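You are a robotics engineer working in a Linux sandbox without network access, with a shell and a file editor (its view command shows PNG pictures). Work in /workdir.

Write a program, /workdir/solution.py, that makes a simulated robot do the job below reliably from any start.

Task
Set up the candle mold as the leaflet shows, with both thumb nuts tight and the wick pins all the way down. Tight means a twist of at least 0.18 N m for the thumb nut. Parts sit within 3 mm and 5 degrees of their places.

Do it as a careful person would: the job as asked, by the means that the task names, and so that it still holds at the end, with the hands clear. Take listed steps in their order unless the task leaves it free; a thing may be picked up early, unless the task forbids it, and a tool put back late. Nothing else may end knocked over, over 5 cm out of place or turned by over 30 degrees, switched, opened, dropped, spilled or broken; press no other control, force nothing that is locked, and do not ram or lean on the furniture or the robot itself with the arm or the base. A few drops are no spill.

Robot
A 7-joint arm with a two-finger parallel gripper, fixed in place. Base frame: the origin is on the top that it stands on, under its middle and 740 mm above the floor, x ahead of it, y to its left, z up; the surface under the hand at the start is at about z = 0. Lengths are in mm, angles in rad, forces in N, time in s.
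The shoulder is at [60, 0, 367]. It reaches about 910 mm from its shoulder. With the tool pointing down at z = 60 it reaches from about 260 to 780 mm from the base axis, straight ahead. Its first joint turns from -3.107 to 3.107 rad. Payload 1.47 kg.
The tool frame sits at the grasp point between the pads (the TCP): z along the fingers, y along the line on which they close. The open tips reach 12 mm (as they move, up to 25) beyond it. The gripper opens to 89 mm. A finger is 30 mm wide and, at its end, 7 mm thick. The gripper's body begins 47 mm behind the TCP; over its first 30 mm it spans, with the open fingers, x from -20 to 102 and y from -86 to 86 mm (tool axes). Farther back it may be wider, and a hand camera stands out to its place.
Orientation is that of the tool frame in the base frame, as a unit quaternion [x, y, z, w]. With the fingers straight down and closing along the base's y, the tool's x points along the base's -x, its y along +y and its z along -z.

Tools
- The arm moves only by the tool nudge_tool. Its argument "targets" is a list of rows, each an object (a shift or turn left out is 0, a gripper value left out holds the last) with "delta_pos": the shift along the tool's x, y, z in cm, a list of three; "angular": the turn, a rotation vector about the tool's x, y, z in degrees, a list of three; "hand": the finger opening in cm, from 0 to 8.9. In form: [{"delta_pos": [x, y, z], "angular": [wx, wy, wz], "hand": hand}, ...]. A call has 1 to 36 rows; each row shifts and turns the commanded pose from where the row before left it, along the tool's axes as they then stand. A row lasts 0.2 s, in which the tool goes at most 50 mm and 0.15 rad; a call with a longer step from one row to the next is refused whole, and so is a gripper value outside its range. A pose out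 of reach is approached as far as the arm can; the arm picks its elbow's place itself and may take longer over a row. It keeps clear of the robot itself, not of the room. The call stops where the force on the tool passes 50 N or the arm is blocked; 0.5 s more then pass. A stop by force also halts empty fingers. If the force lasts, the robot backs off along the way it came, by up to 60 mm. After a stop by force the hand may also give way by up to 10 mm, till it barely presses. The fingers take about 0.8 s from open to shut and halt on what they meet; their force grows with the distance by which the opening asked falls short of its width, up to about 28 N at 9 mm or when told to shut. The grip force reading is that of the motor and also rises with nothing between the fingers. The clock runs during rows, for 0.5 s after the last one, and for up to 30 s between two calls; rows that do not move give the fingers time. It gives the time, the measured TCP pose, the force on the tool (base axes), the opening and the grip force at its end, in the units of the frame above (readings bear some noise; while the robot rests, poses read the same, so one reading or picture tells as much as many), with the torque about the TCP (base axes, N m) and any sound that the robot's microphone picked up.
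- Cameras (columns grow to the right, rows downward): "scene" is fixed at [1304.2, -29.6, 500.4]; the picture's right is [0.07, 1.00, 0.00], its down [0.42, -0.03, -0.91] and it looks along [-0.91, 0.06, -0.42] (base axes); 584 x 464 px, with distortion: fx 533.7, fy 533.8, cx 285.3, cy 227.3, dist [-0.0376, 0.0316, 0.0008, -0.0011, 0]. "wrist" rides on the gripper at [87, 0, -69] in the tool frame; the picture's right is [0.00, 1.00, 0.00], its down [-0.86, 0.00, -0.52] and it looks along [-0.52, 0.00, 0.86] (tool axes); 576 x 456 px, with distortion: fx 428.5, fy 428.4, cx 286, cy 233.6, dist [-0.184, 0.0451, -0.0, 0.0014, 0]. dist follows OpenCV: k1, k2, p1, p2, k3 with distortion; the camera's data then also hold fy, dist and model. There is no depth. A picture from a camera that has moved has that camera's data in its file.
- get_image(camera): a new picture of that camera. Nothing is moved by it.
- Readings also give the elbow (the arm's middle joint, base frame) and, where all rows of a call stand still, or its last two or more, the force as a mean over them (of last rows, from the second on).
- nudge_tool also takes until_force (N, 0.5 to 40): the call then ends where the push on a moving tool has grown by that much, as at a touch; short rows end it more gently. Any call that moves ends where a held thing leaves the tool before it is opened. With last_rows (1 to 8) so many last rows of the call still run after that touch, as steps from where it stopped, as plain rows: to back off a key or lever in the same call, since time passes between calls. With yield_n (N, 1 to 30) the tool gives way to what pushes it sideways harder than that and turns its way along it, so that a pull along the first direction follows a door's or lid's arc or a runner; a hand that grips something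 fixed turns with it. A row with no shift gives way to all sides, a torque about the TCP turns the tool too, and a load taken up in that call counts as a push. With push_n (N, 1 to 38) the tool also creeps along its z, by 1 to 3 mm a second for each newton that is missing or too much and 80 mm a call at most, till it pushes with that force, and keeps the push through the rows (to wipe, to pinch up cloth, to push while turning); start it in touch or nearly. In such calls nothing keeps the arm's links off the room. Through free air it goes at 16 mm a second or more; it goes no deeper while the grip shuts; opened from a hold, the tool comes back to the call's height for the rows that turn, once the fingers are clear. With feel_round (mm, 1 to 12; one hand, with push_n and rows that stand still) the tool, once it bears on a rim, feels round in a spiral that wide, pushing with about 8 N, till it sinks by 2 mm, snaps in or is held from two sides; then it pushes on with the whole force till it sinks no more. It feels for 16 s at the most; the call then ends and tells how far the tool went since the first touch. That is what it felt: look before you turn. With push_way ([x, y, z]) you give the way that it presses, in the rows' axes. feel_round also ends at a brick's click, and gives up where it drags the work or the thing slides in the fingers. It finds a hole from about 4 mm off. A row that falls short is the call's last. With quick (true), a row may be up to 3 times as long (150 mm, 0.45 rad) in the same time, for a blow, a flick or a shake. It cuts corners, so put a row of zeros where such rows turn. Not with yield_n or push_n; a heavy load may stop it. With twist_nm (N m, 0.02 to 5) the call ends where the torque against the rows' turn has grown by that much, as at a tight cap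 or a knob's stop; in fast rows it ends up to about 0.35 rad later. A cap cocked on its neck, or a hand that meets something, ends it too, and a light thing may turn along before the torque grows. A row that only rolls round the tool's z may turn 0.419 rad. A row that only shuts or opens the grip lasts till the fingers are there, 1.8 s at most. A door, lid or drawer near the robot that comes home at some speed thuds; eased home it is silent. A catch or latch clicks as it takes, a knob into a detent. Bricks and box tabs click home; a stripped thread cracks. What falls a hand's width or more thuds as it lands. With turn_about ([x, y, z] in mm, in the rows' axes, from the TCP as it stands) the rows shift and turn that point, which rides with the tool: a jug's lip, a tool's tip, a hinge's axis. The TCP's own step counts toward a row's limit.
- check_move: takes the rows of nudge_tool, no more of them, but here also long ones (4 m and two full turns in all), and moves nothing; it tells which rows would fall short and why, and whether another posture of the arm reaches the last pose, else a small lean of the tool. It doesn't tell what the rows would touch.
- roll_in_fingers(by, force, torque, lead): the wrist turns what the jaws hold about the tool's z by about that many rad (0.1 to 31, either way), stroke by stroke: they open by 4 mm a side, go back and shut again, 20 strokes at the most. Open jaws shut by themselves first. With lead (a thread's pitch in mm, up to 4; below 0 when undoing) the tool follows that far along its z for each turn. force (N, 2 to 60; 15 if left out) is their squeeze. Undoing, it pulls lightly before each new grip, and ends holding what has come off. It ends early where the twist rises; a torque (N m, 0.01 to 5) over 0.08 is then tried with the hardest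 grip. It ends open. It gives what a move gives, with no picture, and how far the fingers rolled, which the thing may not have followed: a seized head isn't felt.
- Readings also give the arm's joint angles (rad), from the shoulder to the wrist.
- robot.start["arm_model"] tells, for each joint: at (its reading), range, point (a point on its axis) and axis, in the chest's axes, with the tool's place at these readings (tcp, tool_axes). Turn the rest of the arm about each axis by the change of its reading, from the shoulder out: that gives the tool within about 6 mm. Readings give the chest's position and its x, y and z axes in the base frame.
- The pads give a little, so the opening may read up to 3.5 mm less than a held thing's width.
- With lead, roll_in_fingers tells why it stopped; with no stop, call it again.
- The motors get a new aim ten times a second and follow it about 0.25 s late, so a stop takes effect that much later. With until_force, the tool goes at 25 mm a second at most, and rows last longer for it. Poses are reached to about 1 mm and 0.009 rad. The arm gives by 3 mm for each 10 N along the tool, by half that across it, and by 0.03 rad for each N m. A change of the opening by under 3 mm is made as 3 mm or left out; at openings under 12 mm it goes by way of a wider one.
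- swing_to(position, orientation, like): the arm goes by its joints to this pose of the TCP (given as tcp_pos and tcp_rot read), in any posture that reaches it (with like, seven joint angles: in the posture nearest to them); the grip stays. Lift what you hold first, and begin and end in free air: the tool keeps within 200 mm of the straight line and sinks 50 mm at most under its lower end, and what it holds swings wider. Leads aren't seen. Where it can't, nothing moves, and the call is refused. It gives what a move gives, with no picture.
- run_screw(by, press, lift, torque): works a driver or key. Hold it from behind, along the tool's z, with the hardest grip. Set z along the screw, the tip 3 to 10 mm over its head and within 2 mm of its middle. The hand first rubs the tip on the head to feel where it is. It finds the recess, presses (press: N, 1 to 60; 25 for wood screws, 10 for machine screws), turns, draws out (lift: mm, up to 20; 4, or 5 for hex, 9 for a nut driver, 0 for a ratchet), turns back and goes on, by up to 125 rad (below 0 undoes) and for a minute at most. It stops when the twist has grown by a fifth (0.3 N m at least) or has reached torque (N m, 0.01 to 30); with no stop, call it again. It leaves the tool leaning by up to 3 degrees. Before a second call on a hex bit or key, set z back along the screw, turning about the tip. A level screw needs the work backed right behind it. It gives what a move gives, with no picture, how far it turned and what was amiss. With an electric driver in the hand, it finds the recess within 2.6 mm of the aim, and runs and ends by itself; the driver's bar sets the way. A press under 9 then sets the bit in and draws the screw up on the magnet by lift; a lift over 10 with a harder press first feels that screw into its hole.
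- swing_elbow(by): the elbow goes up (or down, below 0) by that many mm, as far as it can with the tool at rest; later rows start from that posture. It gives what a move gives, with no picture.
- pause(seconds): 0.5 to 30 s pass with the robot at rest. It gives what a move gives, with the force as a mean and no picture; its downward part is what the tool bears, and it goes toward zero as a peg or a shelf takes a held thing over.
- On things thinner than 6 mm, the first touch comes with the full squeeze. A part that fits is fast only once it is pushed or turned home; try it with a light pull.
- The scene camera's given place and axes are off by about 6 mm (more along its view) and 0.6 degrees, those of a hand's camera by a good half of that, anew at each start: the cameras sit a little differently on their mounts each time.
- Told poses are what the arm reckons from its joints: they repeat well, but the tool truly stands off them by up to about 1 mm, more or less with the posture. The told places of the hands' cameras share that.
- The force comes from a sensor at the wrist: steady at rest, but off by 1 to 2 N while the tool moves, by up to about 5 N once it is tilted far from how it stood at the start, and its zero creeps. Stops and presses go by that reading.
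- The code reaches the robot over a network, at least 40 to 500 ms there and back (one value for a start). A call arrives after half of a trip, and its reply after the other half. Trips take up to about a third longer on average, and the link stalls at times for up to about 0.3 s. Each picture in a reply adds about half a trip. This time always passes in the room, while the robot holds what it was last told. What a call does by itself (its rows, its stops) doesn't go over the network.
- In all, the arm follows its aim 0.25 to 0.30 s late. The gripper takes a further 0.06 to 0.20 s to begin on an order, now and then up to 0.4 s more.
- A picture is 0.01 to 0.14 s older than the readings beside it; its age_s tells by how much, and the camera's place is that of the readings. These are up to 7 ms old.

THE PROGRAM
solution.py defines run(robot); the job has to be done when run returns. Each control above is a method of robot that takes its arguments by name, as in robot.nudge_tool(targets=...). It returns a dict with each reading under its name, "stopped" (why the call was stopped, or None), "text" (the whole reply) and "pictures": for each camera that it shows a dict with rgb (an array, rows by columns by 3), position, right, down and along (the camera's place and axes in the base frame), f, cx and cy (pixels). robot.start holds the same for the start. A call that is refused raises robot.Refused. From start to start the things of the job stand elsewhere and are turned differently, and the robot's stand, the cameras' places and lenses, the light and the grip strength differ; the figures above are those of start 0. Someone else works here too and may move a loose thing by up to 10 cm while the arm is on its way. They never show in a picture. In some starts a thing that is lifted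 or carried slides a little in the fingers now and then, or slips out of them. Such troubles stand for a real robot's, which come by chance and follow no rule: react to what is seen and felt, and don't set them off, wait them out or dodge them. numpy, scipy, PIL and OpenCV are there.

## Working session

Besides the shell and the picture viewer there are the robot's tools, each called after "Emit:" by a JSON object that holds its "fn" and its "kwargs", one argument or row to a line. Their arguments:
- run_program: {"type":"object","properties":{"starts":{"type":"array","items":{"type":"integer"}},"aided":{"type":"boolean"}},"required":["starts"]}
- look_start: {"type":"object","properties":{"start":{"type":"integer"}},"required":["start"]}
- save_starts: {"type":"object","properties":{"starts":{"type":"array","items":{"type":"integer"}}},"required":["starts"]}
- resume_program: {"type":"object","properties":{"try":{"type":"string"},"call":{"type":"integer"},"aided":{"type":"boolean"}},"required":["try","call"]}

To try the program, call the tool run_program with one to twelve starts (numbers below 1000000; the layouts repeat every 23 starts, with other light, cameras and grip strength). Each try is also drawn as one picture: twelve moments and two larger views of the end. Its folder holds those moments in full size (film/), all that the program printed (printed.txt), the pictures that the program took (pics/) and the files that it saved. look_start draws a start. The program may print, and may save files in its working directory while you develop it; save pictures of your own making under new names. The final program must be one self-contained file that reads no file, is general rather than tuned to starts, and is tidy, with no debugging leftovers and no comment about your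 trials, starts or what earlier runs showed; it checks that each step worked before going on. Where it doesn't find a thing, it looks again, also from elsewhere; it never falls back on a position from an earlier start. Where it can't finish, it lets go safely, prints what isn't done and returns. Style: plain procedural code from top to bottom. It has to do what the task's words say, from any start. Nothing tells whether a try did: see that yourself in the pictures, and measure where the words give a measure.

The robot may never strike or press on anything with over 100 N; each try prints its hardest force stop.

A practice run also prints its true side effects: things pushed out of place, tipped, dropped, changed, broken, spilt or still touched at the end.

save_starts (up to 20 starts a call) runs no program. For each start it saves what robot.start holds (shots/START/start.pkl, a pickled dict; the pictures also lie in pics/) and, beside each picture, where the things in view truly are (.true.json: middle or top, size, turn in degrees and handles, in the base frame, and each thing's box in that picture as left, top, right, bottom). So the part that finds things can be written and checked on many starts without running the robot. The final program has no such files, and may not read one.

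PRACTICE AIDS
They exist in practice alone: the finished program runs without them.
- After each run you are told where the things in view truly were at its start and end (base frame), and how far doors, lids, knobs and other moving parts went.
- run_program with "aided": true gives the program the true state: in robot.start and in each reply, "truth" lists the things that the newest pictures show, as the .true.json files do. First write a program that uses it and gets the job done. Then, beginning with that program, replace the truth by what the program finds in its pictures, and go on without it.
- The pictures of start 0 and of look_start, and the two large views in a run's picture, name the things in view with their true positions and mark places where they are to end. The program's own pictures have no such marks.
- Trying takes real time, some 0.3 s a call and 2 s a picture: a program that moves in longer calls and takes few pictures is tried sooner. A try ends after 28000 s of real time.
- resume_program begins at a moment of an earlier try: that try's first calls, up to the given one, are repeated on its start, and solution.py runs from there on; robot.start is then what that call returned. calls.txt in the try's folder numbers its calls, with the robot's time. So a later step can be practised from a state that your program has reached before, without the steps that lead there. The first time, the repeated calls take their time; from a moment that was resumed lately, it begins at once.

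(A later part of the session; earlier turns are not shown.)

Emit:
{"fn": "run_program", "kwargs": {
  "starts": [1,2,3,5,6,23],
  "aided": true
}}

```text
start 1: the program ran to its end; ended at 657 s after 327 calls; force stops 0; side effects: none; picture: runs/017_start1/film.png
truly, at the start (base frame, mm): round mold tube middle [745.0, 211.0, 33.0], turned -76.0 degrees; square mold tube middle [608.0, 38.0, 33.0], turned -64.0 degrees; hexagonal mold tube middle [568.0, 384.0, 33.0], turned 41.0 degrees; wick bridge middle [402.0, 268.0, 7.0], turned 78.0 degrees; wick pin middle [380.0, -93.0, 59.0], turned -135.0 degrees; wick pin middle [343.0, -129.0, 59.0], turned -135.0 degrees; wick pin middle [305.0, -167.0, 59.0], turned -135.0 degrees; thumb nut middle [166.0, -166.0, 8.0], turned -159.0 degrees; thumb nut middle [333.0, 58.0, 8.0], turned 101.0 degrees
truly, at the end (base frame, mm): round mold tube middle [577.0, 162.0, 49.0], turned -77.0 degrees; square mold tube middle [526.0, 111.0, 49.0], turned -45.0 degrees; hexagonal mold tube middle [475.0, 60.0, 49.0], turned 45.0 degrees; wick bridge middle [526.0, 111.0, 89.0], turned 45.0 degrees; wick pin middle [476.0, 60.0, 69.0], turned -121.0 degrees; wick pin middle [527.0, 111.0, 69.0], turned -99.0 degrees; wick pin middle [305.0, -167.0, 59.0], turned -135.0 degrees; thumb nut middle [166.0, -166.0, 8.0], turned -159.0 degrees; thumb nut middle [333.0, 58.0, 8.0], turned 101.0 degrees; leaflet middle [743.0, -95.0, 133.0], turned -139.0 degrees
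truly, parts that move: kitchen scale tare button slides from 0 (shut) to 2 (open) mm: -0 at the start, -0 to -0 on the way, -0 at the end
Trouble: the fingers did not close on the square tube
The mold is set up.
cpu 26 calls 327 pictures 41

start 2: the program ran to its end; ended at 629 s after 375 calls; force stops 0; side effects: none; picture: runs/017_start2/film.png
truly, at the start (base frame, mm): round mold tube middle [229.0, 137.0, 33.0], turned 103.0 degrees; square mold tube middle [314.0, -244.0, 33.0], turned 119.0 degrees; hexagonal mold tube middle [551.0, -68.0, 33.0], turned 36.0 degrees; wick bridge middle [213.0, -117.0, 7.0], turned -123.0 degrees; wick pin middle [694.0, -292.0, 59.0], turned -45.0 degrees; wick pin middle [730.0, -329.0, 59.0], turned -45.0 degrees; wick pin middle [768.0, -366.0, 59.0], turned -45.0 degrees; thumb nut middle [402.0, -221.0, 8.0], turned 84.0 degrees; thumb nut middle [613.0, -386.0, 8.0], turned -90.0 degrees
truly, at the end (base frame, mm): round mold tube middle [439.0, -96.0, 49.0], turned 42.0 degrees; square mold tube middle [254.0, -199.0, 24.0], turned 126.0 degrees; hexagonal mold tube middle [551.0, -68.0, 33.0], turned 36.0 degrees; wick bridge middle [405.0, -408.0, 7.0], turned 164.0 degrees; wick pin middle [694.0, -292.0, 59.0], turned -45.0 degrees; wick pin middle [730.0, -329.0, 59.0], turned -45.0 degrees; wick pin middle [768.0, -366.0, 59.0], turned -45.0 degrees; thumb nut middle [402.0, -221.0, 8.0], turned 84.0 degrees; thumb nut middle [613.0, -386.0, 8.0], turned -90.0 degrees; leaflet middle [616.0, 121.0, 133.0], turned -38.0 degrees; milk pan middle [329.0, 400.0, 49.0], turned 115.0 degrees
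truly, parts that move: kitchen scale tare button slides from 0 (shut) to 2 (open) mm: -0 at the start, -0 to -0 on the way, -0 at the end
Trouble: the bridge slipped out of the fingers
Trouble: a move was stopped: stopped in row 4: the held thing left the tool; the commanded pose is now the measured one
Trouble: the square tube was not found
Trouble: the square tube was not found
Trouble: the square tube was not found
Trouble: the square tube was not found
Trouble: the square tube was not found
Not done: standing the square tube on its plug; standing the hexagonal tube on its plug; laying the bridge over the studs; pushing the first pin down; pushing the second pin down
cpu 175 calls 375 pictures 114

start 3: the program ran to its end; ended at 475 s after 307 calls; force stops 0; side effects: none; picture: runs/017_start3/film.png
truly, at the start (base frame, mm): round mold tube middle [248.0, 729.0, 33.0], turned 80.0 degrees; square mold tube middle [411.0, 500.0, 33.0], turned -88.0 degrees; hexagonal mold tube middle [151.0, 646.0, 33.0], turned 135.0 degrees; wick bridge middle [114.0, 442.0, 7.0], turned 114.0 degrees; wick pin middle [334.0, 203.0, 59.0], turned -90.0 degrees; wick pin middle [333.0, 151.0, 59.0], turned -90.0 degrees; wick pin middle [334.0, 98.0, 59.0], turned -90.0 degrees; thumb nut middle [215.0, 267.0, 8.0], turned 37.0 degrees; thumb nut middle [382.0, 410.0, 8.0], turned -59.0 degrees; kitchen scale tare button middle [471.0, -109.0, 19.0], slid to -0.0 (shut 0.0, open 2.0); kitchen scale middle [565.0, -70.0, 9.0], turned -100.0 degrees
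truly, at the end (base frame, mm): round mold tube middle [294.0, 522.0, 49.0], turned 66.0 degrees; square mold tube middle [293.0, 450.0, 49.0], turned -90.0 degrees; hexagonal mold tube middle [293.0, 378.0, 49.0], turned 150.0 degrees; wick bridge middle [294.0, 450.0, 89.0], turned 90.0 degrees; wick pin middle [294.0, 379.0, 69.0], turned -73.0 degrees; wick pin middle [294.0, 450.0, 69.0], turned -54.0 degrees; wick pin middle [334.0, 98.0, 59.0], turned -90.0 degrees; thumb nut middle [215.0, 267.0, 8.0], turned 37.0 degrees; thumb nut middle [382.0, 410.0, 8.0], turned -59.0 degrees; leaflet middle [602.0, 475.0, 133.0], turned -88.0 degrees
truly, parts that move: kitchen scale tare button slides from 0 (shut) to 2 (open) mm: -0 at the start, -0 to -0 on the way, -0 at the end
The mold is set up.
cpu 25 calls 307 pictures 39

start 5: the program ran to its end; ended at 687 s after 351 calls; force stops 0; side effects: none; picture: runs/017_start5/film.png
truly, at the start (base frame, mm): round mold tube middle [330.0, 685.0, 33.0], turned -117.0 degrees; square mold tube middle [417.0, 526.0, 33.0], turned -39.0 degrees; hexagonal mold tube middle [334.0, 588.0, 33.0], turned -166.0 degrees; wick bridge middle [121.0, 389.0, 7.0], turned -100.0 degrees; wick pin middle [334.0, 103.0, 59.0], turned -90.0 degrees; wick pin middle [333.0, 51.0, 59.0], turned -90.0 degrees; wick pin middle [334.0, -2.0, 59.0], turned -90.0 degrees; thumb nut middle [400.0, 60.0, 8.0], turned -108.0 degrees; thumb nut middle [377.0, 204.0, 8.0], turned 48.0 degrees; leaflet middle [575.0, 258.0, 133.0], turned -97.0 degrees
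truly, at the end (base frame, mm): round mold tube middle [293.0, 422.0, 49.0], turned -132.0 degrees; square mold tube middle [293.0, 350.0, 49.0], turned 0.0 degrees; hexagonal mold tube middle [293.0, 278.0, 49.0], turned -150.0 degrees; wick bridge middle [294.0, 351.0, 89.0], turned -90.0 degrees; wick pin middle [334.0, 103.0, 59.0], turned -90.0 degrees; wick pin middle [294.0, 279.0, 69.0], turned -59.0 degrees; wick pin middle [294.0, 351.0, 69.0], turned -30.0 degrees; thumb nut middle [377.0, 204.0, 8.0], turned 48.0 degrees; leaflet middle [575.0, 258.0, 133.0], turned -97.0 degrees
Trouble: the fingers did not close on the square tube
The mold is set up.
cpu 24 calls 351 pictures 41

start 6: the program ran to its end; ended at 546 s after 311 calls; force stops 0; side effects: none; picture: runs/017_start6/film.png
truly, at the start (base frame, mm): round mold tube middle [259.0, 189.0, 33.0], turned 135.0 degrees; square mold tube middle [313.0, 426.0, 33.0], turned -157.0 degrees; hexagonal mold tube middle [47.0, 303.0, 33.0], turned 169.0 degrees; wick bridge middle [601.0, 128.0, 7.0], turned 153.0 degrees; wick pin middle [597.0, 334.0, 59.0], turned 0.0 degrees; wick pin middle [649.0, 333.0, 59.0], turned 0.0 degrees; wick pin middle [702.0, 334.0, 59.0], turned 0.0 degrees; thumb nut middle [410.0, 439.0, 8.0], turned -23.0 degrees; thumb nut middle [468.0, 463.0, 8.0], turned -116.0 degrees; leaflet middle [385.0, 608.0, 133.0], turned -1.0 degrees; milk pan middle [-150.0, 565.0, 49.0], turned 160.0 degrees
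truly, at the end (base frame, mm): round mold tube middle [278.0, 293.0, 49.0], turned 135.0 degrees; square mold tube middle [350.0, 293.0, 49.0], turned -180.0 degrees; hexagonal mold tube middle [422.0, 293.0, 49.0], turned 60.0 degrees; wick bridge middle [351.0, 294.0, 89.0], turned 180.0 degrees; wick pin middle [377.0, 466.0, 8.0], turned -33.0 degrees; wick pin middle [351.0, 294.0, 69.0], turned 3.0 degrees; wick pin middle [702.0, 334.0, 59.0], turned 0.0 degrees; thumb nut middle [410.0, 439.0, 8.0], turned -23.0 degrees; thumb nut middle [468.0, 463.0, 8.0], turned -116.0 degrees; leaflet middle [385.0, 608.0, 133.0], turned -1.0 degrees
truly, parts that move: kitchen scale tare button slides from 0 (shut) to 2 (open) mm: -0 at the start, -0 to -0 on the way, -0 at the end
The mold is set up.
cpu 24 calls 311 pictures 41

start 23: the program ran to its end; ended at 576 s after 328 calls; force stops 0; side effects: none; picture: runs/017_start23/film.png
truly, at the start (base frame, mm): round mold tube middle [322.0, -67.0, 33.0], turned -163.0 degrees; square mold tube middle [425.0, 230.0, 33.0], turned 89.0 degrees; hexagonal mold tube middle [233.0, 160.0, 33.0], turned 136.0 degrees; wick bridge middle [531.0, -124.0, 7.0], turned 142.0 degrees; wick pin middle [697.0, 134.0, 59.0], turned 0.0 degrees; wick pin middle [749.0, 133.0, 59.0], turned 0.0 degrees; wick pin middle [802.0, 134.0, 59.0], turned 0.0 degrees; thumb nut middle [764.0, -38.0, 8.0], turned 48.0 degrees; thumb nut middle [623.0, 46.0, 8.0], turned -53.0 degrees; leaflet middle [414.0, 398.0, 133.0], turned 7.0 degrees
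truly, at the end (base frame, mm): round mold tube middle [378.0, 93.0, 49.0], turned -132.0 degrees; square mold tube middle [450.0, 93.0, 49.0], turned 90.0 degrees; hexagonal mold tube middle [522.0, 93.0, 49.0], turned 120.0 degrees; wick bridge middle [451.0, 94.0, 89.0], turned 180.0 degrees; wick pin middle [379.0, 94.0, 69.0], turned 0.0 degrees; wick pin middle [451.0, 94.0, 69.0], turned 30.0 degrees; wick pin middle [802.0, 134.0, 59.0], turned 0.0 degrees; thumb nut middle [764.0, -38.0, 8.0], turned 48.0 degrees; thumb nut middle [623.0, 46.0, 8.0], turned -53.0 degrees; leaflet middle [414.0, 398.0, 133.0], turned 7.0 degrees
The mold is set up.
cpu 25 calls 328 pictures 39
```

```bash
cd /workdir && cat src/b_vision.py
```

```text
# ---------------------------------------------------------------- pictures

def balanced(rgb):
    """The picture with its colour cast and brightness evened out against the bench."""
    image = rgb.astype(np.float32)
    pixels = image[::4, ::4].reshape(-1, 3) + 1
    warmth = np.log(pixels[:, :2] / pixels[:, 1:])
    wooden = pixels[(warmth[:, 0] > 0.08) & (warmth[:, 0] < 0.48) & (warmth[:, 1] > 0.24)
                    & (warmth[:, 1] < 0.75) & (pixels[:, 0] > 70)]
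    if len(wooden) < 300:
        return image
    lighter = wooden[wooden[:, 1] >= np.percentile(wooden[:, 1], 30)]
    return image * (BENCH_COLOUR / np.median(lighter, axis=0)).astype(np.float32)


def make_view(picture):
    pose = frame(picture["position"])
    axes = np.array([picture["right"], picture["down"], picture["along"]], float).T
    pose[:3, :3] = Rotation.from_matrix(axes).as_matrix()
    return {"image": balanced(picture["rgb"]), "told": pose, "pose": pose, "fingers": None,
            "focal": np.array([picture["f"], picture.get("fy", picture["f"])]),
            "middle": np.array([picture["cx"], picture["cy"]]),
            "lens": np.array(picture.get("dist", np.zeros(5)), float)}


def project(view, points):
    """Pixels of base-frame points; what lies far outside the view lands off the picture."""
    local = (points - view["pose"][:3, 3]) @ view["pose"][:3, :3]
    depth = np.maximum(local[..., 2], 1.0)
    x, y = local[..., 0] / depth, local[..., 1] / depth
    k1, k2, p1, p2, k3 = view["lens"]
    square = np.minimum(x * x + y * y, 1.7)
    gain = 1 + square * (k1 + square * (k2 + square * k3))
    bent = np.stack([x * gain + 2 * p1 * x * y * (square < 1.7) + p2 * (square + 2 * np.minimum(x * x, 1.7)),
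                     y * gain + 2 * p2 * x * y * (square < 1.7) + p1 * (square + 2 * np.minimum(y * y, 1.7))], -1)
    return bent * view["focal"] + view["middle"]


def sample(view, pixels, border=cv2.BORDER_REPLICATE):
    pixels = np.clip(pixels, -1000, 5000).astype(np.float32)
    return cv2.remap(view["image"], pixels[..., 0], pixels[..., 1], cv2.INTER_LINEAR,
                     borderMode=border, borderValue=tuple(BENCH_COLOUR))


def visible(view, points):
    """Which points are inside the picture and not behind a finger."""
    pixels = project(view, points)
    size = np.array(view["image"].shape[1::-1])
    seen = ((pixels > 4) & (pixels < size - 5)).all(axis=1)
    if view["fingers"] is not None:
        to_tool = np.linalg.inv(view["tool"])
        eye = carry(to_tool, view["pose"][:3, 3])
        rays = carry(to_tool, points) - eye + 1e-9
        cuts = (view["fingers"][:, :, None] - eye) / rays
        enter, leave = cuts.min(axis=1).max(axis=2), cuts.max(axis=1).min(axis=2)
        seen &= ~((enter < leave) & (enter < 1)).any(axis=0)
    return seen


def plan_view(view, centre, reach, z, step):
    """The picture laid onto the level plane at z, and each cell's place on that plane."""
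    ticks = np.arange(-reach, reach + step / 2, step)
    x, y = np.meshgrid(centre[0] + ticks, centre[1] + ticks)
    cells = np.stack([x, y, np.full_like(x, z)], -1)
    return sample(view, project(view, cells), cv2.BORDER_CONSTANT), cells


def log_ratio(image, first, second):
    return np.log((image[..., first] + 6) / (image[..., second] + 6))


def ramp(values, low, high):
    return np.clip((values - low) / (high - low), 0, 1).astype(np.float32)


def stencil(outlines, yaw, step, filled=True):
    """A kernel that takes the mean over these outlines, turned by yaw."""
    turned = [carry(level(0, 0, 0, yaw), outline)[:, :2] / step for outline in outlines]
    half = int(max(np.linalg.norm(outline, axis=1).max() for outline in turned)) + 2
    kernel = np.zeros((2 * half + 1, 2 * half + 1), np.uint8)
    corners = [np.round((outline + half) * 16).astype(np.int32) for outline in turned]
    if filled:
        cv2.fillPoly(kernel, corners, 255, cv2.LINE_AA, 4)
    else:
        cv2.polylines(kernel, corners, True, 255, 1, cv2.LINE_AA, 4)
    return kernel.astype(np.float32) / kernel.sum()


def mean_over(feature, outlines, yaw, step, filled=True):
    return cv2.filter2D(feature, -1, stencil(outlines, yaw, step, filled))


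def peaks(scores, yaws, cells, floor, count, spacing):
    """Level poses at the highest peaks of score maps, which are one for each yaw."""
    scores = np.array(scores)
    best = scores.max(axis=0)
    rows, columns = np.nonzero((best == maximum_filter(best, spacing)) & (best > floor))
    order = np.argsort(-best[rows, columns])[:count]
    return [level(*cells[row, column], yaws[scores[:, row, column].argmax()])
            for row, column in zip(rows[order], columns[order])]


# ---------------------------------------------------------------- fitting outlines

def silhouette(corners, eye):
    """The corners of a convex body that form its outline as seen from the eye."""
    ahead = corners.mean(axis=0) - eye
    axes = np.linalg.svd(ahead[None])[2]
    local = (corners - eye) @ axes.T
    flat = (1000 * local[:, 1:] / local[:, :1]).astype(np.float32)
    return corners[cv2.convexHull(flat, returnPoints=False).ravel()]


def closed(corners, colour):
    """An outline: the starts and ends of its stretches, a point inside, its colour."""
    return corners, np.roll(corners, -1, axis=0), corners.mean(axis=0), colour


def plate_outline(eye):
    """The edges of the plate's top that face away from the eye."""
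    starts, ends, inside, colour = closed(rectangle(*PLATE), BLUE)
    middles = (starts + ends) / 2
    far = ((middles - inside) * (eye - middles)).sum(axis=1) < 0
    return starts[far], ends[far], inside, colour


def outlines_of(kind, eye):
    """What shows of a part, in its own frame."""
    if kind == "plate":
        return [plate_outline(eye)]
    if kind == "mold":
        outlines = [plate_outline(eye)]
        for tube, x in TUBES.items():
            half = HALF[tube] - 3.0
            corners = np.vstack([ring(SIDES[tube], half, PLATE[2], x),
                                 ring(SIDES[tube], half, PLUG_TOP - 3.6, x),
                                 ring(SIDES[tube], half - 1.9, PLUG_TOP, x)])
            outlines.append(closed(silhouette(corners, eye), RED))
        return outlines
    half = HALF[kind]
    if kind in TUBES:
        return [closed(ring(SIDES[kind], half - TUBE_WALL, 0), HOLLOW),
                closed(ring(SIDES[kind], half, 0), GREY)]
    if kind == "bridge":
        return [closed(rectangle(BRIDGE_HALF_LENGTH, half, 0), ANY_COLOUR)] + [
            closed(ring(0, radius, 0, x, 16), HOLE) for x, radius in BRIDGE_HOLES.items()]
    if kind == "nut":
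        return [closed(ring(0, half, 0), ANY_COLOUR), closed(ring(0, 3.0, 0, 0, 20), HOLE)]
    rings = [ring(0, radius, z) for radius, z in PIN_PROFILE]
    head = silhouette(np.vstack(rings), eye)
    if np.linalg.norm(eye) < 150:
        return [closed(head, ANY_COLOUR), closed(rings[0], ANY_COLOUR)]
    return [closed(head, YELLOW)]


def find_edges(view, kind, pose, reach):
    """Looks across the part's expected outline for the real one, up to reach pixels away.

    Returns the outline's visible points, their normals and found pixels in the picture,
    whether an edge was found at each, and the share of the outline that is visible.
    """
    eye = carry(np.linalg.inv(pose), view["pose"][:3, 3])
    spacing = 3 * np.linalg.norm(eye) / view["focal"][0]
    offsets = np.arange(-reach - 1.5, reach + 1.6, 0.25)
    parts, total = [], 0
    for starts, ends, inside, colour in outlines_of(kind, eye):
        counts = np.maximum(1, np.linalg.norm(ends - starts, axis=1) // spacing).astype(int)
        along = np.repeat(ends - starts, counts, axis=0)
        shares = np.concatenate([(np.arange(count) + 0.5) / count for count in counts] + [[]])
        points = np.repeat(starts, counts, axis=0) + along * shares[:, None]
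        total += len(points)
        seen = visible(view, carry(pose, points))
        if not seen.any():
            continue
        points, along = points[seen], along[seen]
        pixels = project(view, carry(pose, points))
        tangents = project(view, carry(pose, points + 1e-3 * along)) - pixels
        tangents /= np.linalg.norm(tangents, axis=1, keepdims=True) + 1e-12
        outward = project(view, carry(pose, points + 1e-3 * (points - inside))) - pixels
        normals = tangents[:, ::-1] * [1, -1]
        normals *= np.sign((normals * outward).sum(axis=1, keepdims=True))
        lines = pixels[:, None] + offsets[:, None] * normals[:, None]
        profiles = sum(sample(view, lines + side * tangents[:, None]) for side in (-0.8, 0, 0.8)) / 3
        slopes = -4 * gaussian_filter1d(profiles, 2.5, axis=1, order=1, mode="nearest")
        if colour is ANY_COLOUR or kind in TUBES and reach * spacing < 3:
            fall = np.linalg.norm(slopes, axis=2) / 1.5
        else:
            fall = slopes @ np.array(colour)
        crests = (fall[:, 1:-1] >= fall[:, :-2]) & (fall[:, 1:-1] > fall[:, 2:]) & (abs(offsets[1:-1]) <= reach)
        at = (fall[:, 1:-1] * crests).argmax(axis=1) + 1
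        before, top, after = (fall[np.arange(len(at)), at + shift] for shift in (-1, 0, 1))
        shift = offsets[at] + 0.125 * np.clip((after - before) / (2 * top - before - after + 1e-6), -1, 1)
        found = (top > 3.5) & (abs(offsets[at]) <= reach)
        parts.append((points, normals, pixels + shift[:, None] * normals, found))
    if not parts:
        return np.zeros((0, 3)), np.zeros((0, 2)), np.zeros((0, 2)), np.zeros(0, bool), 0.0
    points, normals, pixels, found = (np.concatenate(column) for column in zip(*parts))
    return points, normals, pixels, found, len(points) / total


def misfit(view, pose, edges):
    points, normals, pixels = edges[:3]
    return ((project(view, carry(pose, points)) - pixels) * normals).sum(axis=1)


def softened(residuals, scale):
    """Residuals whose squares grow only slowly beyond the scale, so that strays count little."""
    return np.sign(residuals) * np.sqrt(np.log1p((residuals / scale) ** 2))


def fit_part(view, kind, guess, slack, reaches=(5, 3, 2)):
    """The pose at which the part's outline lies on the picture's edges.

    Also returns the share of the visible outline that fits, and the share that is visible.
    """
    change = np.zeros(6)
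    for reach in reaches:
        edges = find_edges(view, kind, guess @ frame(change[:3], change[3:]), reach)
        found = edges[3]
        if found.sum() < 12:
            return guess, 0.0, edges[4]

        def residuals(scaled):
            trial = scaled * slack
            errors = misfit(view, guess @ frame(trial[:3], trial[3:]), edges)[found]
            return np.r_[softened(errors, reach / 3), scaled]

        change = least_squares(residuals, change / slack, method="lm", xtol=1e-4, ftol=1e-4).x * slack
    pose = guess @ frame(change[:3], change[3:])
    return pose, np.mean(found & (abs(misfit(view, pose, edges)) < 0.9)), edges[4]


# ---------------------------------------------------------------- finding things

def guess_mold(view, centre, reach):
    """Where three red plugs stand in a row on a blue plate."""
    step = 3.0
    plan, cells = plan_view(view, centre, reach, 23.0, step)
    red = ramp(log_ratio(plan, 0, 1), 0.5, 0.75)
    blue = ramp(log_ratio(plan, 2, 0), -0.25, 0.0)
    plugs = [ring(0, 19, 0, x) for x in TUBES.values()]
    plate = [rectangle(135, 33, 0)]
    yaws = np.radians(np.arange(0, 180, 4))
    scores = [(mean_over(red, plugs, yaw, step) - mean_over(red, plate, yaw, step, False))
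              * mean_over(blue, plate, yaw, step, False) for yaw in yaws]
    return [raised(pose, -23.0) for pose in peaks(scores, yaws, cells, 0.15, 1, 25)]


def guess_tubes(view, kind, centre, reach, top):
    """Where a thin grey rim of this shape shows."""
    step = 1.25
    plan, cells = plan_view(view, centre, reach, top, step)
    shape = cv2.getStructuringElement(cv2.MORPH_ELLIPSE, (7, 7))
    rims = ramp(cv2.morphologyEx(plan @ np.float32(GREY), cv2.MORPH_TOPHAT, shape), 4, 25)
    dark = ramp(plan[..., 2], 130, 70)
    sides, half = SIDES[kind], HALF[kind]
    yaws = np.radians(np.arange(0, 360 / sides, 5)) if sides else [0.0]
    inside = mean_over(dark, [ring(0, 15, 0)], 0, step)
    scores = [inside * mean_over(rims, [ring(sides, half - TUBE_WALL / 2, 0)], yaw, step, False)
              for yaw in yaws]
    return peaks(scores, yaws, cells, 0.25, 3, 25)


def guess_bridge(view, centre, reach, top):
    """Where dark dots on brown wood are spaced like the bridge's holes."""
    step = 1.0
    plan, cells = plan_view(view, centre, reach + BRIDGE_HALF_LENGTH, top, step)
    around = np.dstack([mean_over(plan[..., channel], [ring(0, 7, 0)], 0, step, False) for channel in range(3)])
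    closing = cv2.morphologyEx(plan[..., 0], cv2.MORPH_CLOSE, np.ones((11, 11), np.uint8))
    darkness = 1 - cv2.GaussianBlur(plan[..., 0], (0, 0), 0.9) / (np.minimum(around[..., 0], closing) + 5)
    brown = (abs(log_ratio(around, 0, 1) - 0.34) < 0.18) & (abs(log_ratio(around, 1, 2) - 0.25) < 0.22)
    dots = np.array([pose[:2, 3] for pose in peaks([darkness * brown], [0.0], cells, 0.33, 40, 11)])
    holes = np.array(list(BRIDGE_HOLES))
    guesses = []
    for first, second in itertools.combinations(dots, 2):
        length = np.linalg.norm(second - first)
        along = (second - first) / length
        for one, other in itertools.combinations(holes, 2):
            if abs(length - (other - one)) < 2 + 0.015 * length:
                middle = (first + second) / 2 - along * (one + other) / 2
                gaps = np.linalg.norm((middle + holes[:, None] * along)[:, None] - dots, axis=2).min(axis=1)
                if (gaps < 3).sum() >= 3:
                    guesses.append((np.minimum(gaps, 5).sum(), *middle, np.arctan2(along[1], along[0])))
    return [level(x, y, top, yaw) for _, x, y, yaw in sorted(guesses)[:1]]


def yellowness(image):
    return ramp(log_ratio(image, 1, 2), 0.62, 0.85) * ramp(log_ratio(image, 0, 1), 0.75, 0.6)


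def guess_nuts(view, centre, reach, top):
    """Where a dark dot shows in a disc that is yellow or glares."""
    step = 1.0
    plan, cells = plan_view(view, centre, reach, top, step)
    face = [ring(0, 6.5, 0), ring(0, 9.5, 0)]
    brass = np.maximum(yellowness(plan), ramp(plan[..., 1], 170, 200))
    middle = mean_over(plan[..., 1], [ring(0, 1.5, 0)], 0, step)
    darkness = 1 - middle / (mean_over(plan[..., 1], face, 0, step, False) + 1)
    return peaks([mean_over(brass, face, 0, step, False) ** 2 * darkness], [0.0], cells, 0.08, 10, 15)


def guess_pins(view, centre, reach, top):
    """Where a yellow spot as large as a pin's head shows."""
    step, depth = 1.25, PIN_HEAD / 2
    plan, cells = plan_view(view, centre, reach, top - depth, step)
    score = cv2.GaussianBlur(mean_over(yellowness(plan), [ring(0, HALF["pin"] + 2, 0)], 0, step), (0, 0), 2)
    return [raised(pose, depth) for pose in peaks([score], [0.0], cells, 0.3, 8, 11)]


def find_standing(view, kind, centre, reach):
    """The parts of a kind that stand within reach of the centre, as (quality, kind, pose)."""
    top = PIN_TOP_IN_BLOCK if kind == "pin" else HEIGHT[kind]
    if kind in TUBES:
        guesses = guess_tubes(view, kind, centre, reach, top)
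    else:
        guesses = {"bridge": guess_bridge, "nut": guess_nuts, "pin": guess_pins}[kind](view, centre, reach, top)
    found = []
    for guess in guesses:
        scale = view["focal"][0] / np.linalg.norm(guess[:3, 3] - view["pose"][:3, 3])
        widest = max(2.5, (2 if kind in TUBES else 4) * scale)
        pose, fitting, shown = fit_part(view, kind, guess, STANDING, (widest, (widest + 2) / 2, 2))
        if fitting > MIN_FIT[kind] and shown > 0.5:
            found.append((fitting ** 3 * shown * min(scale, 2) ** 0.5, kind, pose))
    return found



def find_leaflet(views, mold):
    """The ends of the leaflet's foot: the edge of the largest white patch that faces the mold."""
    white = False
    for view in views:
        plan, cells = plan_view(view, mold[:2, 3], 600, 0.0, 4.0)
        white = white | (log_ratio(plan, 2, 0) > -0.25) & (plan[..., 1] > 110) & (plan[..., 1] < 245)
    white &= (abs(carry(np.linalg.inv(mold), cells)[..., :2]) > (180, 70)).any(axis=2)
    white = cv2.morphologyEx(white.astype(np.uint8), cv2.MORPH_OPEN, np.ones((5, 5), np.uint8))
    white = cv2.morphologyEx(white, cv2.MORPH_CLOSE, np.ones((7, 7), np.uint8))
    contours = cv2.findContours(white, cv2.RETR_EXTERNAL, cv2.CHAIN_APPROX_SIMPLE)[0]
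    best, foot = 0.0, None
    for contour in contours:
        if cv2.contourArea(contour) < 1000:
            continue
        hull = cv2.approxPolyDP(cv2.convexHull(contour), 2.5, True)[:, 0]
        corners = cells[hull[:, 1], hull[:, 0]]
        for first, second in zip(corners, np.roll(corners, -1, axis=0)):
            facing = np.cross(first - mold[:3, 3], first - second)[2]
            score = facing / np.linalg.norm((first + second) / 2 - mold[:3, 3]) ** 2
            if score > best:
                best, foot = score, (first, second)
    return foot
```

```bash
cd /workdir && for s in 1 3; do echo "#### $s"; sed -n '/== 5/,$p' runs/017_start$s/trace.txt | cut -c1-170; done
```

```text
#### 1
[133] == 5 t 273.80
[133]   plan first pin 1.87 tilt 0.00 at [0.   0.   2.99] rolls -0.38 -0.11
[136]   check every row is in reach
[137]   seen [ 1.25  1.01 -0.  ] [-0.  0.  0.]
[142]   gripped 15.70 moved [-0.17  0.14  0.03] off [-0.21  0.46 -1.18] fit 0.72
[147]   in hand 0.67
[149]   peck -5 0 [-5.09 -0.34] -> [-4.63 -0.16] -0.07 True [-0.6, 0.3, 0.2]
[154]   peck -4 0 [-3.72  0.38] -> [-3.48  0.52] -0.07 True [-0.4, 0.0, 0.4]
[158]   peck -3 0 [-2.37 -0.  ] -> [-1.99 -0.11] -0.17 True [-0.5, 0.5, 0.4]
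[161]   peck -2 0 [-2.11 -0.11] -> [-1.41 -0.19] -0.27 True [-0.8, 0.3, 0.3]
[164]   peck -1 0 [-0.61 -0.18] -> [-0.29 -0.16] -5.57 False [-0.7, 0.3, -0.3]
[169]   peck 0 0 [-0.26  0.01] -> [ 0.12 -0.09] -4.57 False [-0.5, 0.3, -0.3]
[172]   peck 1 0 [ 1.31 -0.31] -> [ 0.08 -0.21] -4.87 False [-0.8, 0.2, -0.1]
[175]   peck 2 0 [2.03 0.43] -> [1.9  0.24] -4.47 False [-0.5, 0.3, -0.4]
[178]   peck 3 0 [3.19 0.12] -> [2.68 0.16] -4.97 False [-0.9, 0.3, 0.1]
[181]   peck 4 0 [ 4.06 -0.04] -> [ 3.35 -0.07] -3.97 False [-0.7, 0.3, 0.1]
[184]   peck 5 0 [4.84 0.51] -> [5.68 0.18] -0.27 True [-0.6, 0.4, 0.3]
[187]   peck 1.31 -3.02 [ 1.51 -3.17] -> [ 0.92 -3.09] -0.27 True [-0.7, 0.5, -0.2]
[190]   peck 1.31 -2.02 [ 1.47 -2.13] -> [ 1.07 -1.71] -5.07 False [-0.4, 0.4, -0.1]
[193]   peck 1.31 -1.02 [ 1.52 -0.79] -> [ 1.45 -0.6 ] -5.07 False [-0.6, 0.3, -0.6]
[197]   peck 1.31 0.98 [1.46 1.41] -> [1.06 0.57] -5.07 False [-0.2, 0.2, -0.2]
[200]   peck 1.31 1.98 [1.2  1.59] -> [1.45 0.86] -5.27 False [0.7, -0.8, 0.0]
[203]   peck 1.31 2.98 [1.37 3.28] -> [1.76 3.3 ] -0.17 True [-0.8, 0.5, 0.1]
[204]   centre 1.29 -0.10
[208]   straight [-0.6, 0.4, -0.6]
[209]   down 62.93 False [-0.4, 0.5, -0.6]
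[210]   down 56.73 False [-0.2, 0.3, -0.9]
[211]   down 50.73 False [-0.7, 0.3, -0.4]
[212]   down 45.03 False [-0.5, 0.3, -0.5]
[213]   down 39.13 False [-0.5, 0.4, -0.5]
[214]   down 32.83 False [-0.7, 0.5, -0.5]
[215]   down 27.13 False [-0.6, 0.3, -0.4]
[216]   down 20.73 False [-0.4, 0.3, -0.3]
[217]   down 14.93 False [-0.7, 0.4, -0.7]
[218]   down 9.23 False [-0.8, 0.3, -0.3]
[219]   down 2.53 False [-0.7, 0.2, -0.2]
[220]   down -1.27 False [-2.1, -0.4, 4.0]
[221]   down -1.37 True [-1.1, 0.2, 0.8]
[222]   down -1.37 True [-0.6, 0.3, 0.4]
[223]   down -5.57 True [-0.5, 0.4, 0.3]
[227]   confirm first pin [ 2.06 -1.27 -0.78] -9.84 fit 0.95 1.00
[227] == 6 t 458.80
[227]   plan second pin 1.82 tilt 0.00 at [0.   0.   2.99] rolls -0.12 -0.02
[230]   check every row is in reach
[231]   seen [0.24 0.2  0.  ] [-0. -0. -0.]
[236]   gripped 16.00 moved [-0.47  0.29  0.01] off [-0.28  0.6  -0.9 ] fit 0.88
[241]   in hand 0.88
[243]   peck -5 0 [-4.84 -0.11] -> [-4.21 -0.14] -0.19 True [-0.5, 0.0, 0.6]
[246]   peck -4 0 [-4.36 -0.24] -> [-3.85 -0.35] -0.39 True [-0.7, 0.4, 0.3]
[249]   peck -3 0 [-2.93 -0.31] -> [-2.56  0.31] -0.29 True [-0.4, 0.2, 0.3]
[252]   peck -2 0 [-2.07  0.52] -> [-1.8   0.35] -0.29 True [-0.6, 0.5, 0.2]
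[256]   peck -1 0 [-0.57  0.26] -> [-0.4   0.11] -5.49 False [-0.6, 0.4, -0.6]
[259]   peck 0 0 [ 0.47 -0.2 ] -> [ 0.81 -0.08] -4.69 False [-0.8, 0.2, -0.2]
[263]   peck 1 0 [1.19 0.01] -> [ 1.63 -0.32] -5.59 False [-0.8, 0.1, -0.4]
[268]   peck 2 0 [1.77 0.39] -> [2.06 0.31] -4.98 False [-0.9, 0.1, -0.3]
[271]   peck 3 0 [ 2.59 -0.04] -> [2.8  0.01] -5.78 False [-0.8, 0.0, -0.1]
[275]   peck 4 0 [3.8  0.18] -> [ 3.16 -0.31] -5.78 False [-1.0, 0.1, 0.0]
[279]   peck 5 0 [4.68 0.32] -> [5.43 0.35] -0.39 True [-0.7, 0.3, 0.3]
[285]   peck 1.68 -3.05 [ 1.64 -2.89] -> [ 2.07 -2.8 ] -0.38 True [-0.7, 0.0, 0.3]
[289]   peck 1.68 -2.05 [ 1.31 -2.13] -> [ 1.84 -2.06] -5.09 False [-0.7, 0.4, -0.1]
[293]   peck 1.68 -1.05 [ 1.66 -1.6 ] -> [ 1.35 -1.2 ] -5.39 False [-0.7, 0.1, -0.1]
[296]   peck 1.68 0.95 [1.55 0.71] -> [2.06 0.68] -5.89 False [-0.4, 0.0, -0.2]
[299]   peck 1.68 1.95 [1.81 2.09] -> [1.89 1.09] -5.69 False [0.4, -0.3, -0.4]
[302]   peck 1.68 2.95 [1.71 3.18] -> [1.9  3.13] -0.49 True [-0.5, 0.1, 0.3]
[303]   centre 1.72 -0.18
[308]   straight [-0.9, 0.3, -0.2]
[309]   down 62.91 False [-0.9, 0.4, 0.0]
[310]   down 56.41 False [-1.0, 0.5, -0.3]
[311]   down 50.81 False [-0.6, 0.3, 0.0]
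[312]   down 44.51 False [-0.8, 0.2, 0.1]
[313]   down 38.81 False [-0.9, 0.5, 0.0]
[314]   down 32.21 False [-1.0, 0.5, -0.1]
[315]   down 27.41 False [-1.1, 0.2, 0.2]
[316]   down 21.21 False [-0.9, 0.1, 0.0]
[317]   down 14.81 False [-0.8, 0.2, -0.3]
[318]   down 8.61 False [-2.1, -0.7, -0.8]
[319]   down 3.71 False [-2.9, -1.8, 0.9]
[320]   down -1.39 False [-3.9, -2.4, 2.9]
[321]   down -1.49 True [-2.1, -0.9, 0.3]
[322]   down -1.59 True [-2.0, -0.8, 0.5]
[323]   down -5.49 True [-0.5, -0.1, 0.4]
[327]   confirm second pin [ 2.19 -1.37 -1.01] -0.25 fit 0.87 1.00
#### 3
[119] == 5 t 190.90
[119]   plan first pin 1.80 tilt 0.00 at [0.   0.   2.99] rolls 0.00 -0.03
[122]   check every row is in reach
[123]   seen [ 0.76  0.01 -0.  ] [-0.  0.  0.]
[128]   gripped 16.00 moved [ 0.36 -0.86 -0.11] off [ 0.16 -0.6  -2.12] fit 0.78
[133]   in hand 0.76
[135]   peck -5 0 [-4.6  -0.35] -> [-5.02 -0.02] -0.21 True [0.1, 0.2, -0.6]
[138]   peck -4 0 [-4.15 -0.33] -> [-4.05 -0.5 ] -0.21 True [0.1, -0.2, 0.0]
[142]   peck -3 0 [-2.83 -0.6 ] -> [-2.95 -0.2 ] -0.01 True [0.4, 0.1, 0.0]
[145]   peck -2 0 [-2.27  0.42] -> [-2.14  0.39] -0.21 True [0.4, 0.0, 0.1]
[148]   peck -1 0 [-0.96  0.12] -> [-0.74  0.13] -0.01 True [0.2, 0.0, 0.2]
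[151]   peck 0 0 [-0.04 -0.23] -> [ 0.4 -0.2] -0.21 True [0.5, 0.4, 0.0]
[155]   peck 1 0 [0.88 0.29] -> [0.73 0.55] -0.22 True [0.3, 0.0, 0.2]
[158]   peck 2 0 [1.6  0.25] -> [1.63 0.03] -5.11 False [0.8, -0.1, -0.6]
[161]   peck 3 0 [2.97 0.12] -> [2.42 0.26] -4.62 False [0.2, -0.2, -0.2]
[165]   peck 4 0 [3.98 0.37] -> [3.83 0.04] -4.81 False [0.1, -0.2, -0.7]
[168]   peck 5 0 [4.9  0.57] -> [5.13 0.58] -0.52 True [0.3, -0.5, -0.2]
[171]   peck 2.63 -2.89 [ 2.41 -2.51] -> [ 2.59 -2.41] -4.52 False [0.6, 0.1, -0.4]
[174]   peck 2.63 -1.89 [ 2.7  -1.42] -> [ 2.74 -1.28] -4.92 False [0.5, 0.1, -0.5]
[177]   peck 2.63 -0.89 [ 2.74 -0.46] -> [ 2.48 -0.03] -5.11 False [0.5, -0.1, -0.4]
[182]   peck 2.63 1.11 [2.81 1.2 ] -> [2.89 0.68] -4.81 False [0.9, -0.4, -0.3]
[185]   peck 2.63 2.11 [3.01 2.04] -> [2.5  2.32] -0.31 True [0.2, -0.2, 0.6]
[188]   peck 2.63 3.11 [3.01 3.44] -> [3.53 3.16] -0.31 True [0.3, 0.0, 0.2]
[189]   centre 2.65 -0.39
[193]   straight [0.3, -0.3, -0.4]
[194]   down 63.10 False [0.5, -0.4, -0.4]
[195]   down 57.30 False [0.7, -0.3, -0.3]
[196]   down 51.51 False [0.4, -0.3, -0.4]
[197]   down 44.61 False [0.3, -0.4, 0.1]
[198]   down 39.31 False [0.2, -0.5, -0.2]
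[199]   down 32.71 False [0.3, -0.3, -0.4]
[200]   down 26.91 False [0.2, -0.1, -0.9]
[201]   down 20.81 False [0.5, -0.6, -0.4]
[202]   down 15.40 False [0.4, -0.2, -0.5]
[203]   down 9.00 False [0.4, -3.1, 0.7]
[204]   down 3.00 False [-0.1, -3.8, 1.0]
[205]   down -1.10 False [-0.8, -5.1, 5.2]
[206]   down -1.20 True [0.0, -2.0, 0.8]
[207]   down -1.20 True [-0.1, -1.3, 1.1]
[208]   down -4.90 True [0.5, -0.1, 0.5]
[212]   confirm first pin [ 2.01 -0.9  -0.85] -9.86 fit 0.96 1.00
[212] == 6 t 332.40
[212]   plan second pin 1.81 tilt 0.00 at [0.   0.   2.99] rolls 0.04 0.05
[215]   check every row is in reach
[216]   seen [-0.06  0.01  0.  ] [-0.  0.  0.]
[221]   gripped 16.00 moved [ 0.34 -0.86 -0.05] off [ 0.42 -0.21 -1.46] fit 0.72
[226]   in hand 0.71
[228]   peck -5 0 [-4.96 -0.42] -> [-4.89 -0.15] 0.45 True [0.6, -0.3, -0.3]
[231]   peck -4 0 [-4.28  0.21] -> [-4.04 -0.  ] 0.35 True [0.7, -0.4, -0.1]
[234]   peck -3 0 [-3.02 -0.56] -> [-2.66 -0.58] 0.55 True [0.8, 0.1, 0.3]
[237]   peck -2 0 [-2.29 -0.02] -> [-1.73 -0.38] 0.45 True [0.7, -0.3, 0.2]
[240]   peck -1 0 [-0.9  -0.01] -> [-0.49 -0.12] 0.25 True [0.7, 0.1, 0.1]
[243]   peck 0 0 [-0.15 -0.5 ] -> [ 0.38 -0.42] 0.45 True [0.7, -0.3, -0.1]
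[246]   peck 1 0 [ 1.31 -0.22] -> [ 1.25 -0.72] -4.95 False [0.5, -0.5, 0.1]
[251]   peck 2 0 [ 1.51 -0.24] -> [1.67 0.08] -4.35 False [0.6, -0.3, -0.5]
[255]   peck 3 0 [2.67 0.55] -> [2.99 0.39] 0.15 True [0.6, -0.3, -0.2]
[258]   peck 4 0 [3.99 0.07] -> [ 4.27 -0.  ] 0.35 True [0.6, 0.0, 0.0]
[261]   peck 5 0 [ 4.86 -0.01] -> [5.39 0.07] 0.25 True [0.7, -0.2, 0.1]
[264]   peck 1.46 -3.32 [ 0.9  -3.14] -> [ 1.73 -2.99] 0.35 True [0.7, 0.0, 0.3]
[268]   peck 1.46 -2.32 [ 1.26 -1.96] -> [ 1.71 -1.94] -4.75 False [0.5, 0.1, -0.2]
[273]   peck 1.46 -1.32 [ 1.34 -1.12] -> [ 1.7  -1.14] -4.35 False [0.6, 0.0, -0.2]
[276]   peck 1.46 0.68 [1.48 1.02] -> [1.39 0.97] -5.15 False [0.6, 0.0, -0.3]
[280]   peck 1.46 1.68 [1.49 1.41] -> [1.64 1.15] -5.05 False [0.7, 0.2, -0.3]
[283]   peck 1.46 2.68 [1.31 3.06] -> [1.76 3.09] 0.45 True [0.3, 0.0, 0.4]
[284]   centre 1.56 -0.26
[288]   straight [0.8, 0.1, -0.3]
[289]   down 62.96 False [0.4, -0.3, -0.4]
[290]   down 56.96 False [0.6, 0.0, 0.0]
[291]   down 50.86 False [0.7, -0.2, -0.5]
[292]   down 44.76 False [0.4, -0.1, -0.3]
[293]   down 38.76 False [0.8, -0.3, 0.0]
[294]   down 32.96 False [0.3, 0.0, -0.4]
[295]   down 27.06 False [0.5, -0.1, 0.0]
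[296]   down 21.16 False [0.6, -0.4, -0.4]
[297]   down 15.06 False [0.7, -0.3, -0.2]
[298]   down 8.56 False [0.5, -0.3, -0.1]
[299]   down 2.56 False [0.4, -0.3, 0.0]
[300]   down -0.54 False [0.4, -1.5, 4.0]
[301]   down -0.54 True [1.0, -0.1, 0.5]
[302]   down -0.63 True [1.1, 0.0, 0.2]
[303]   down -4.44 True [0.9, 0.1, 0.6]
[307]   confirm second pin [ 1.66 -1.08 -0.57] -0.94 fit 0.87 1.00
```

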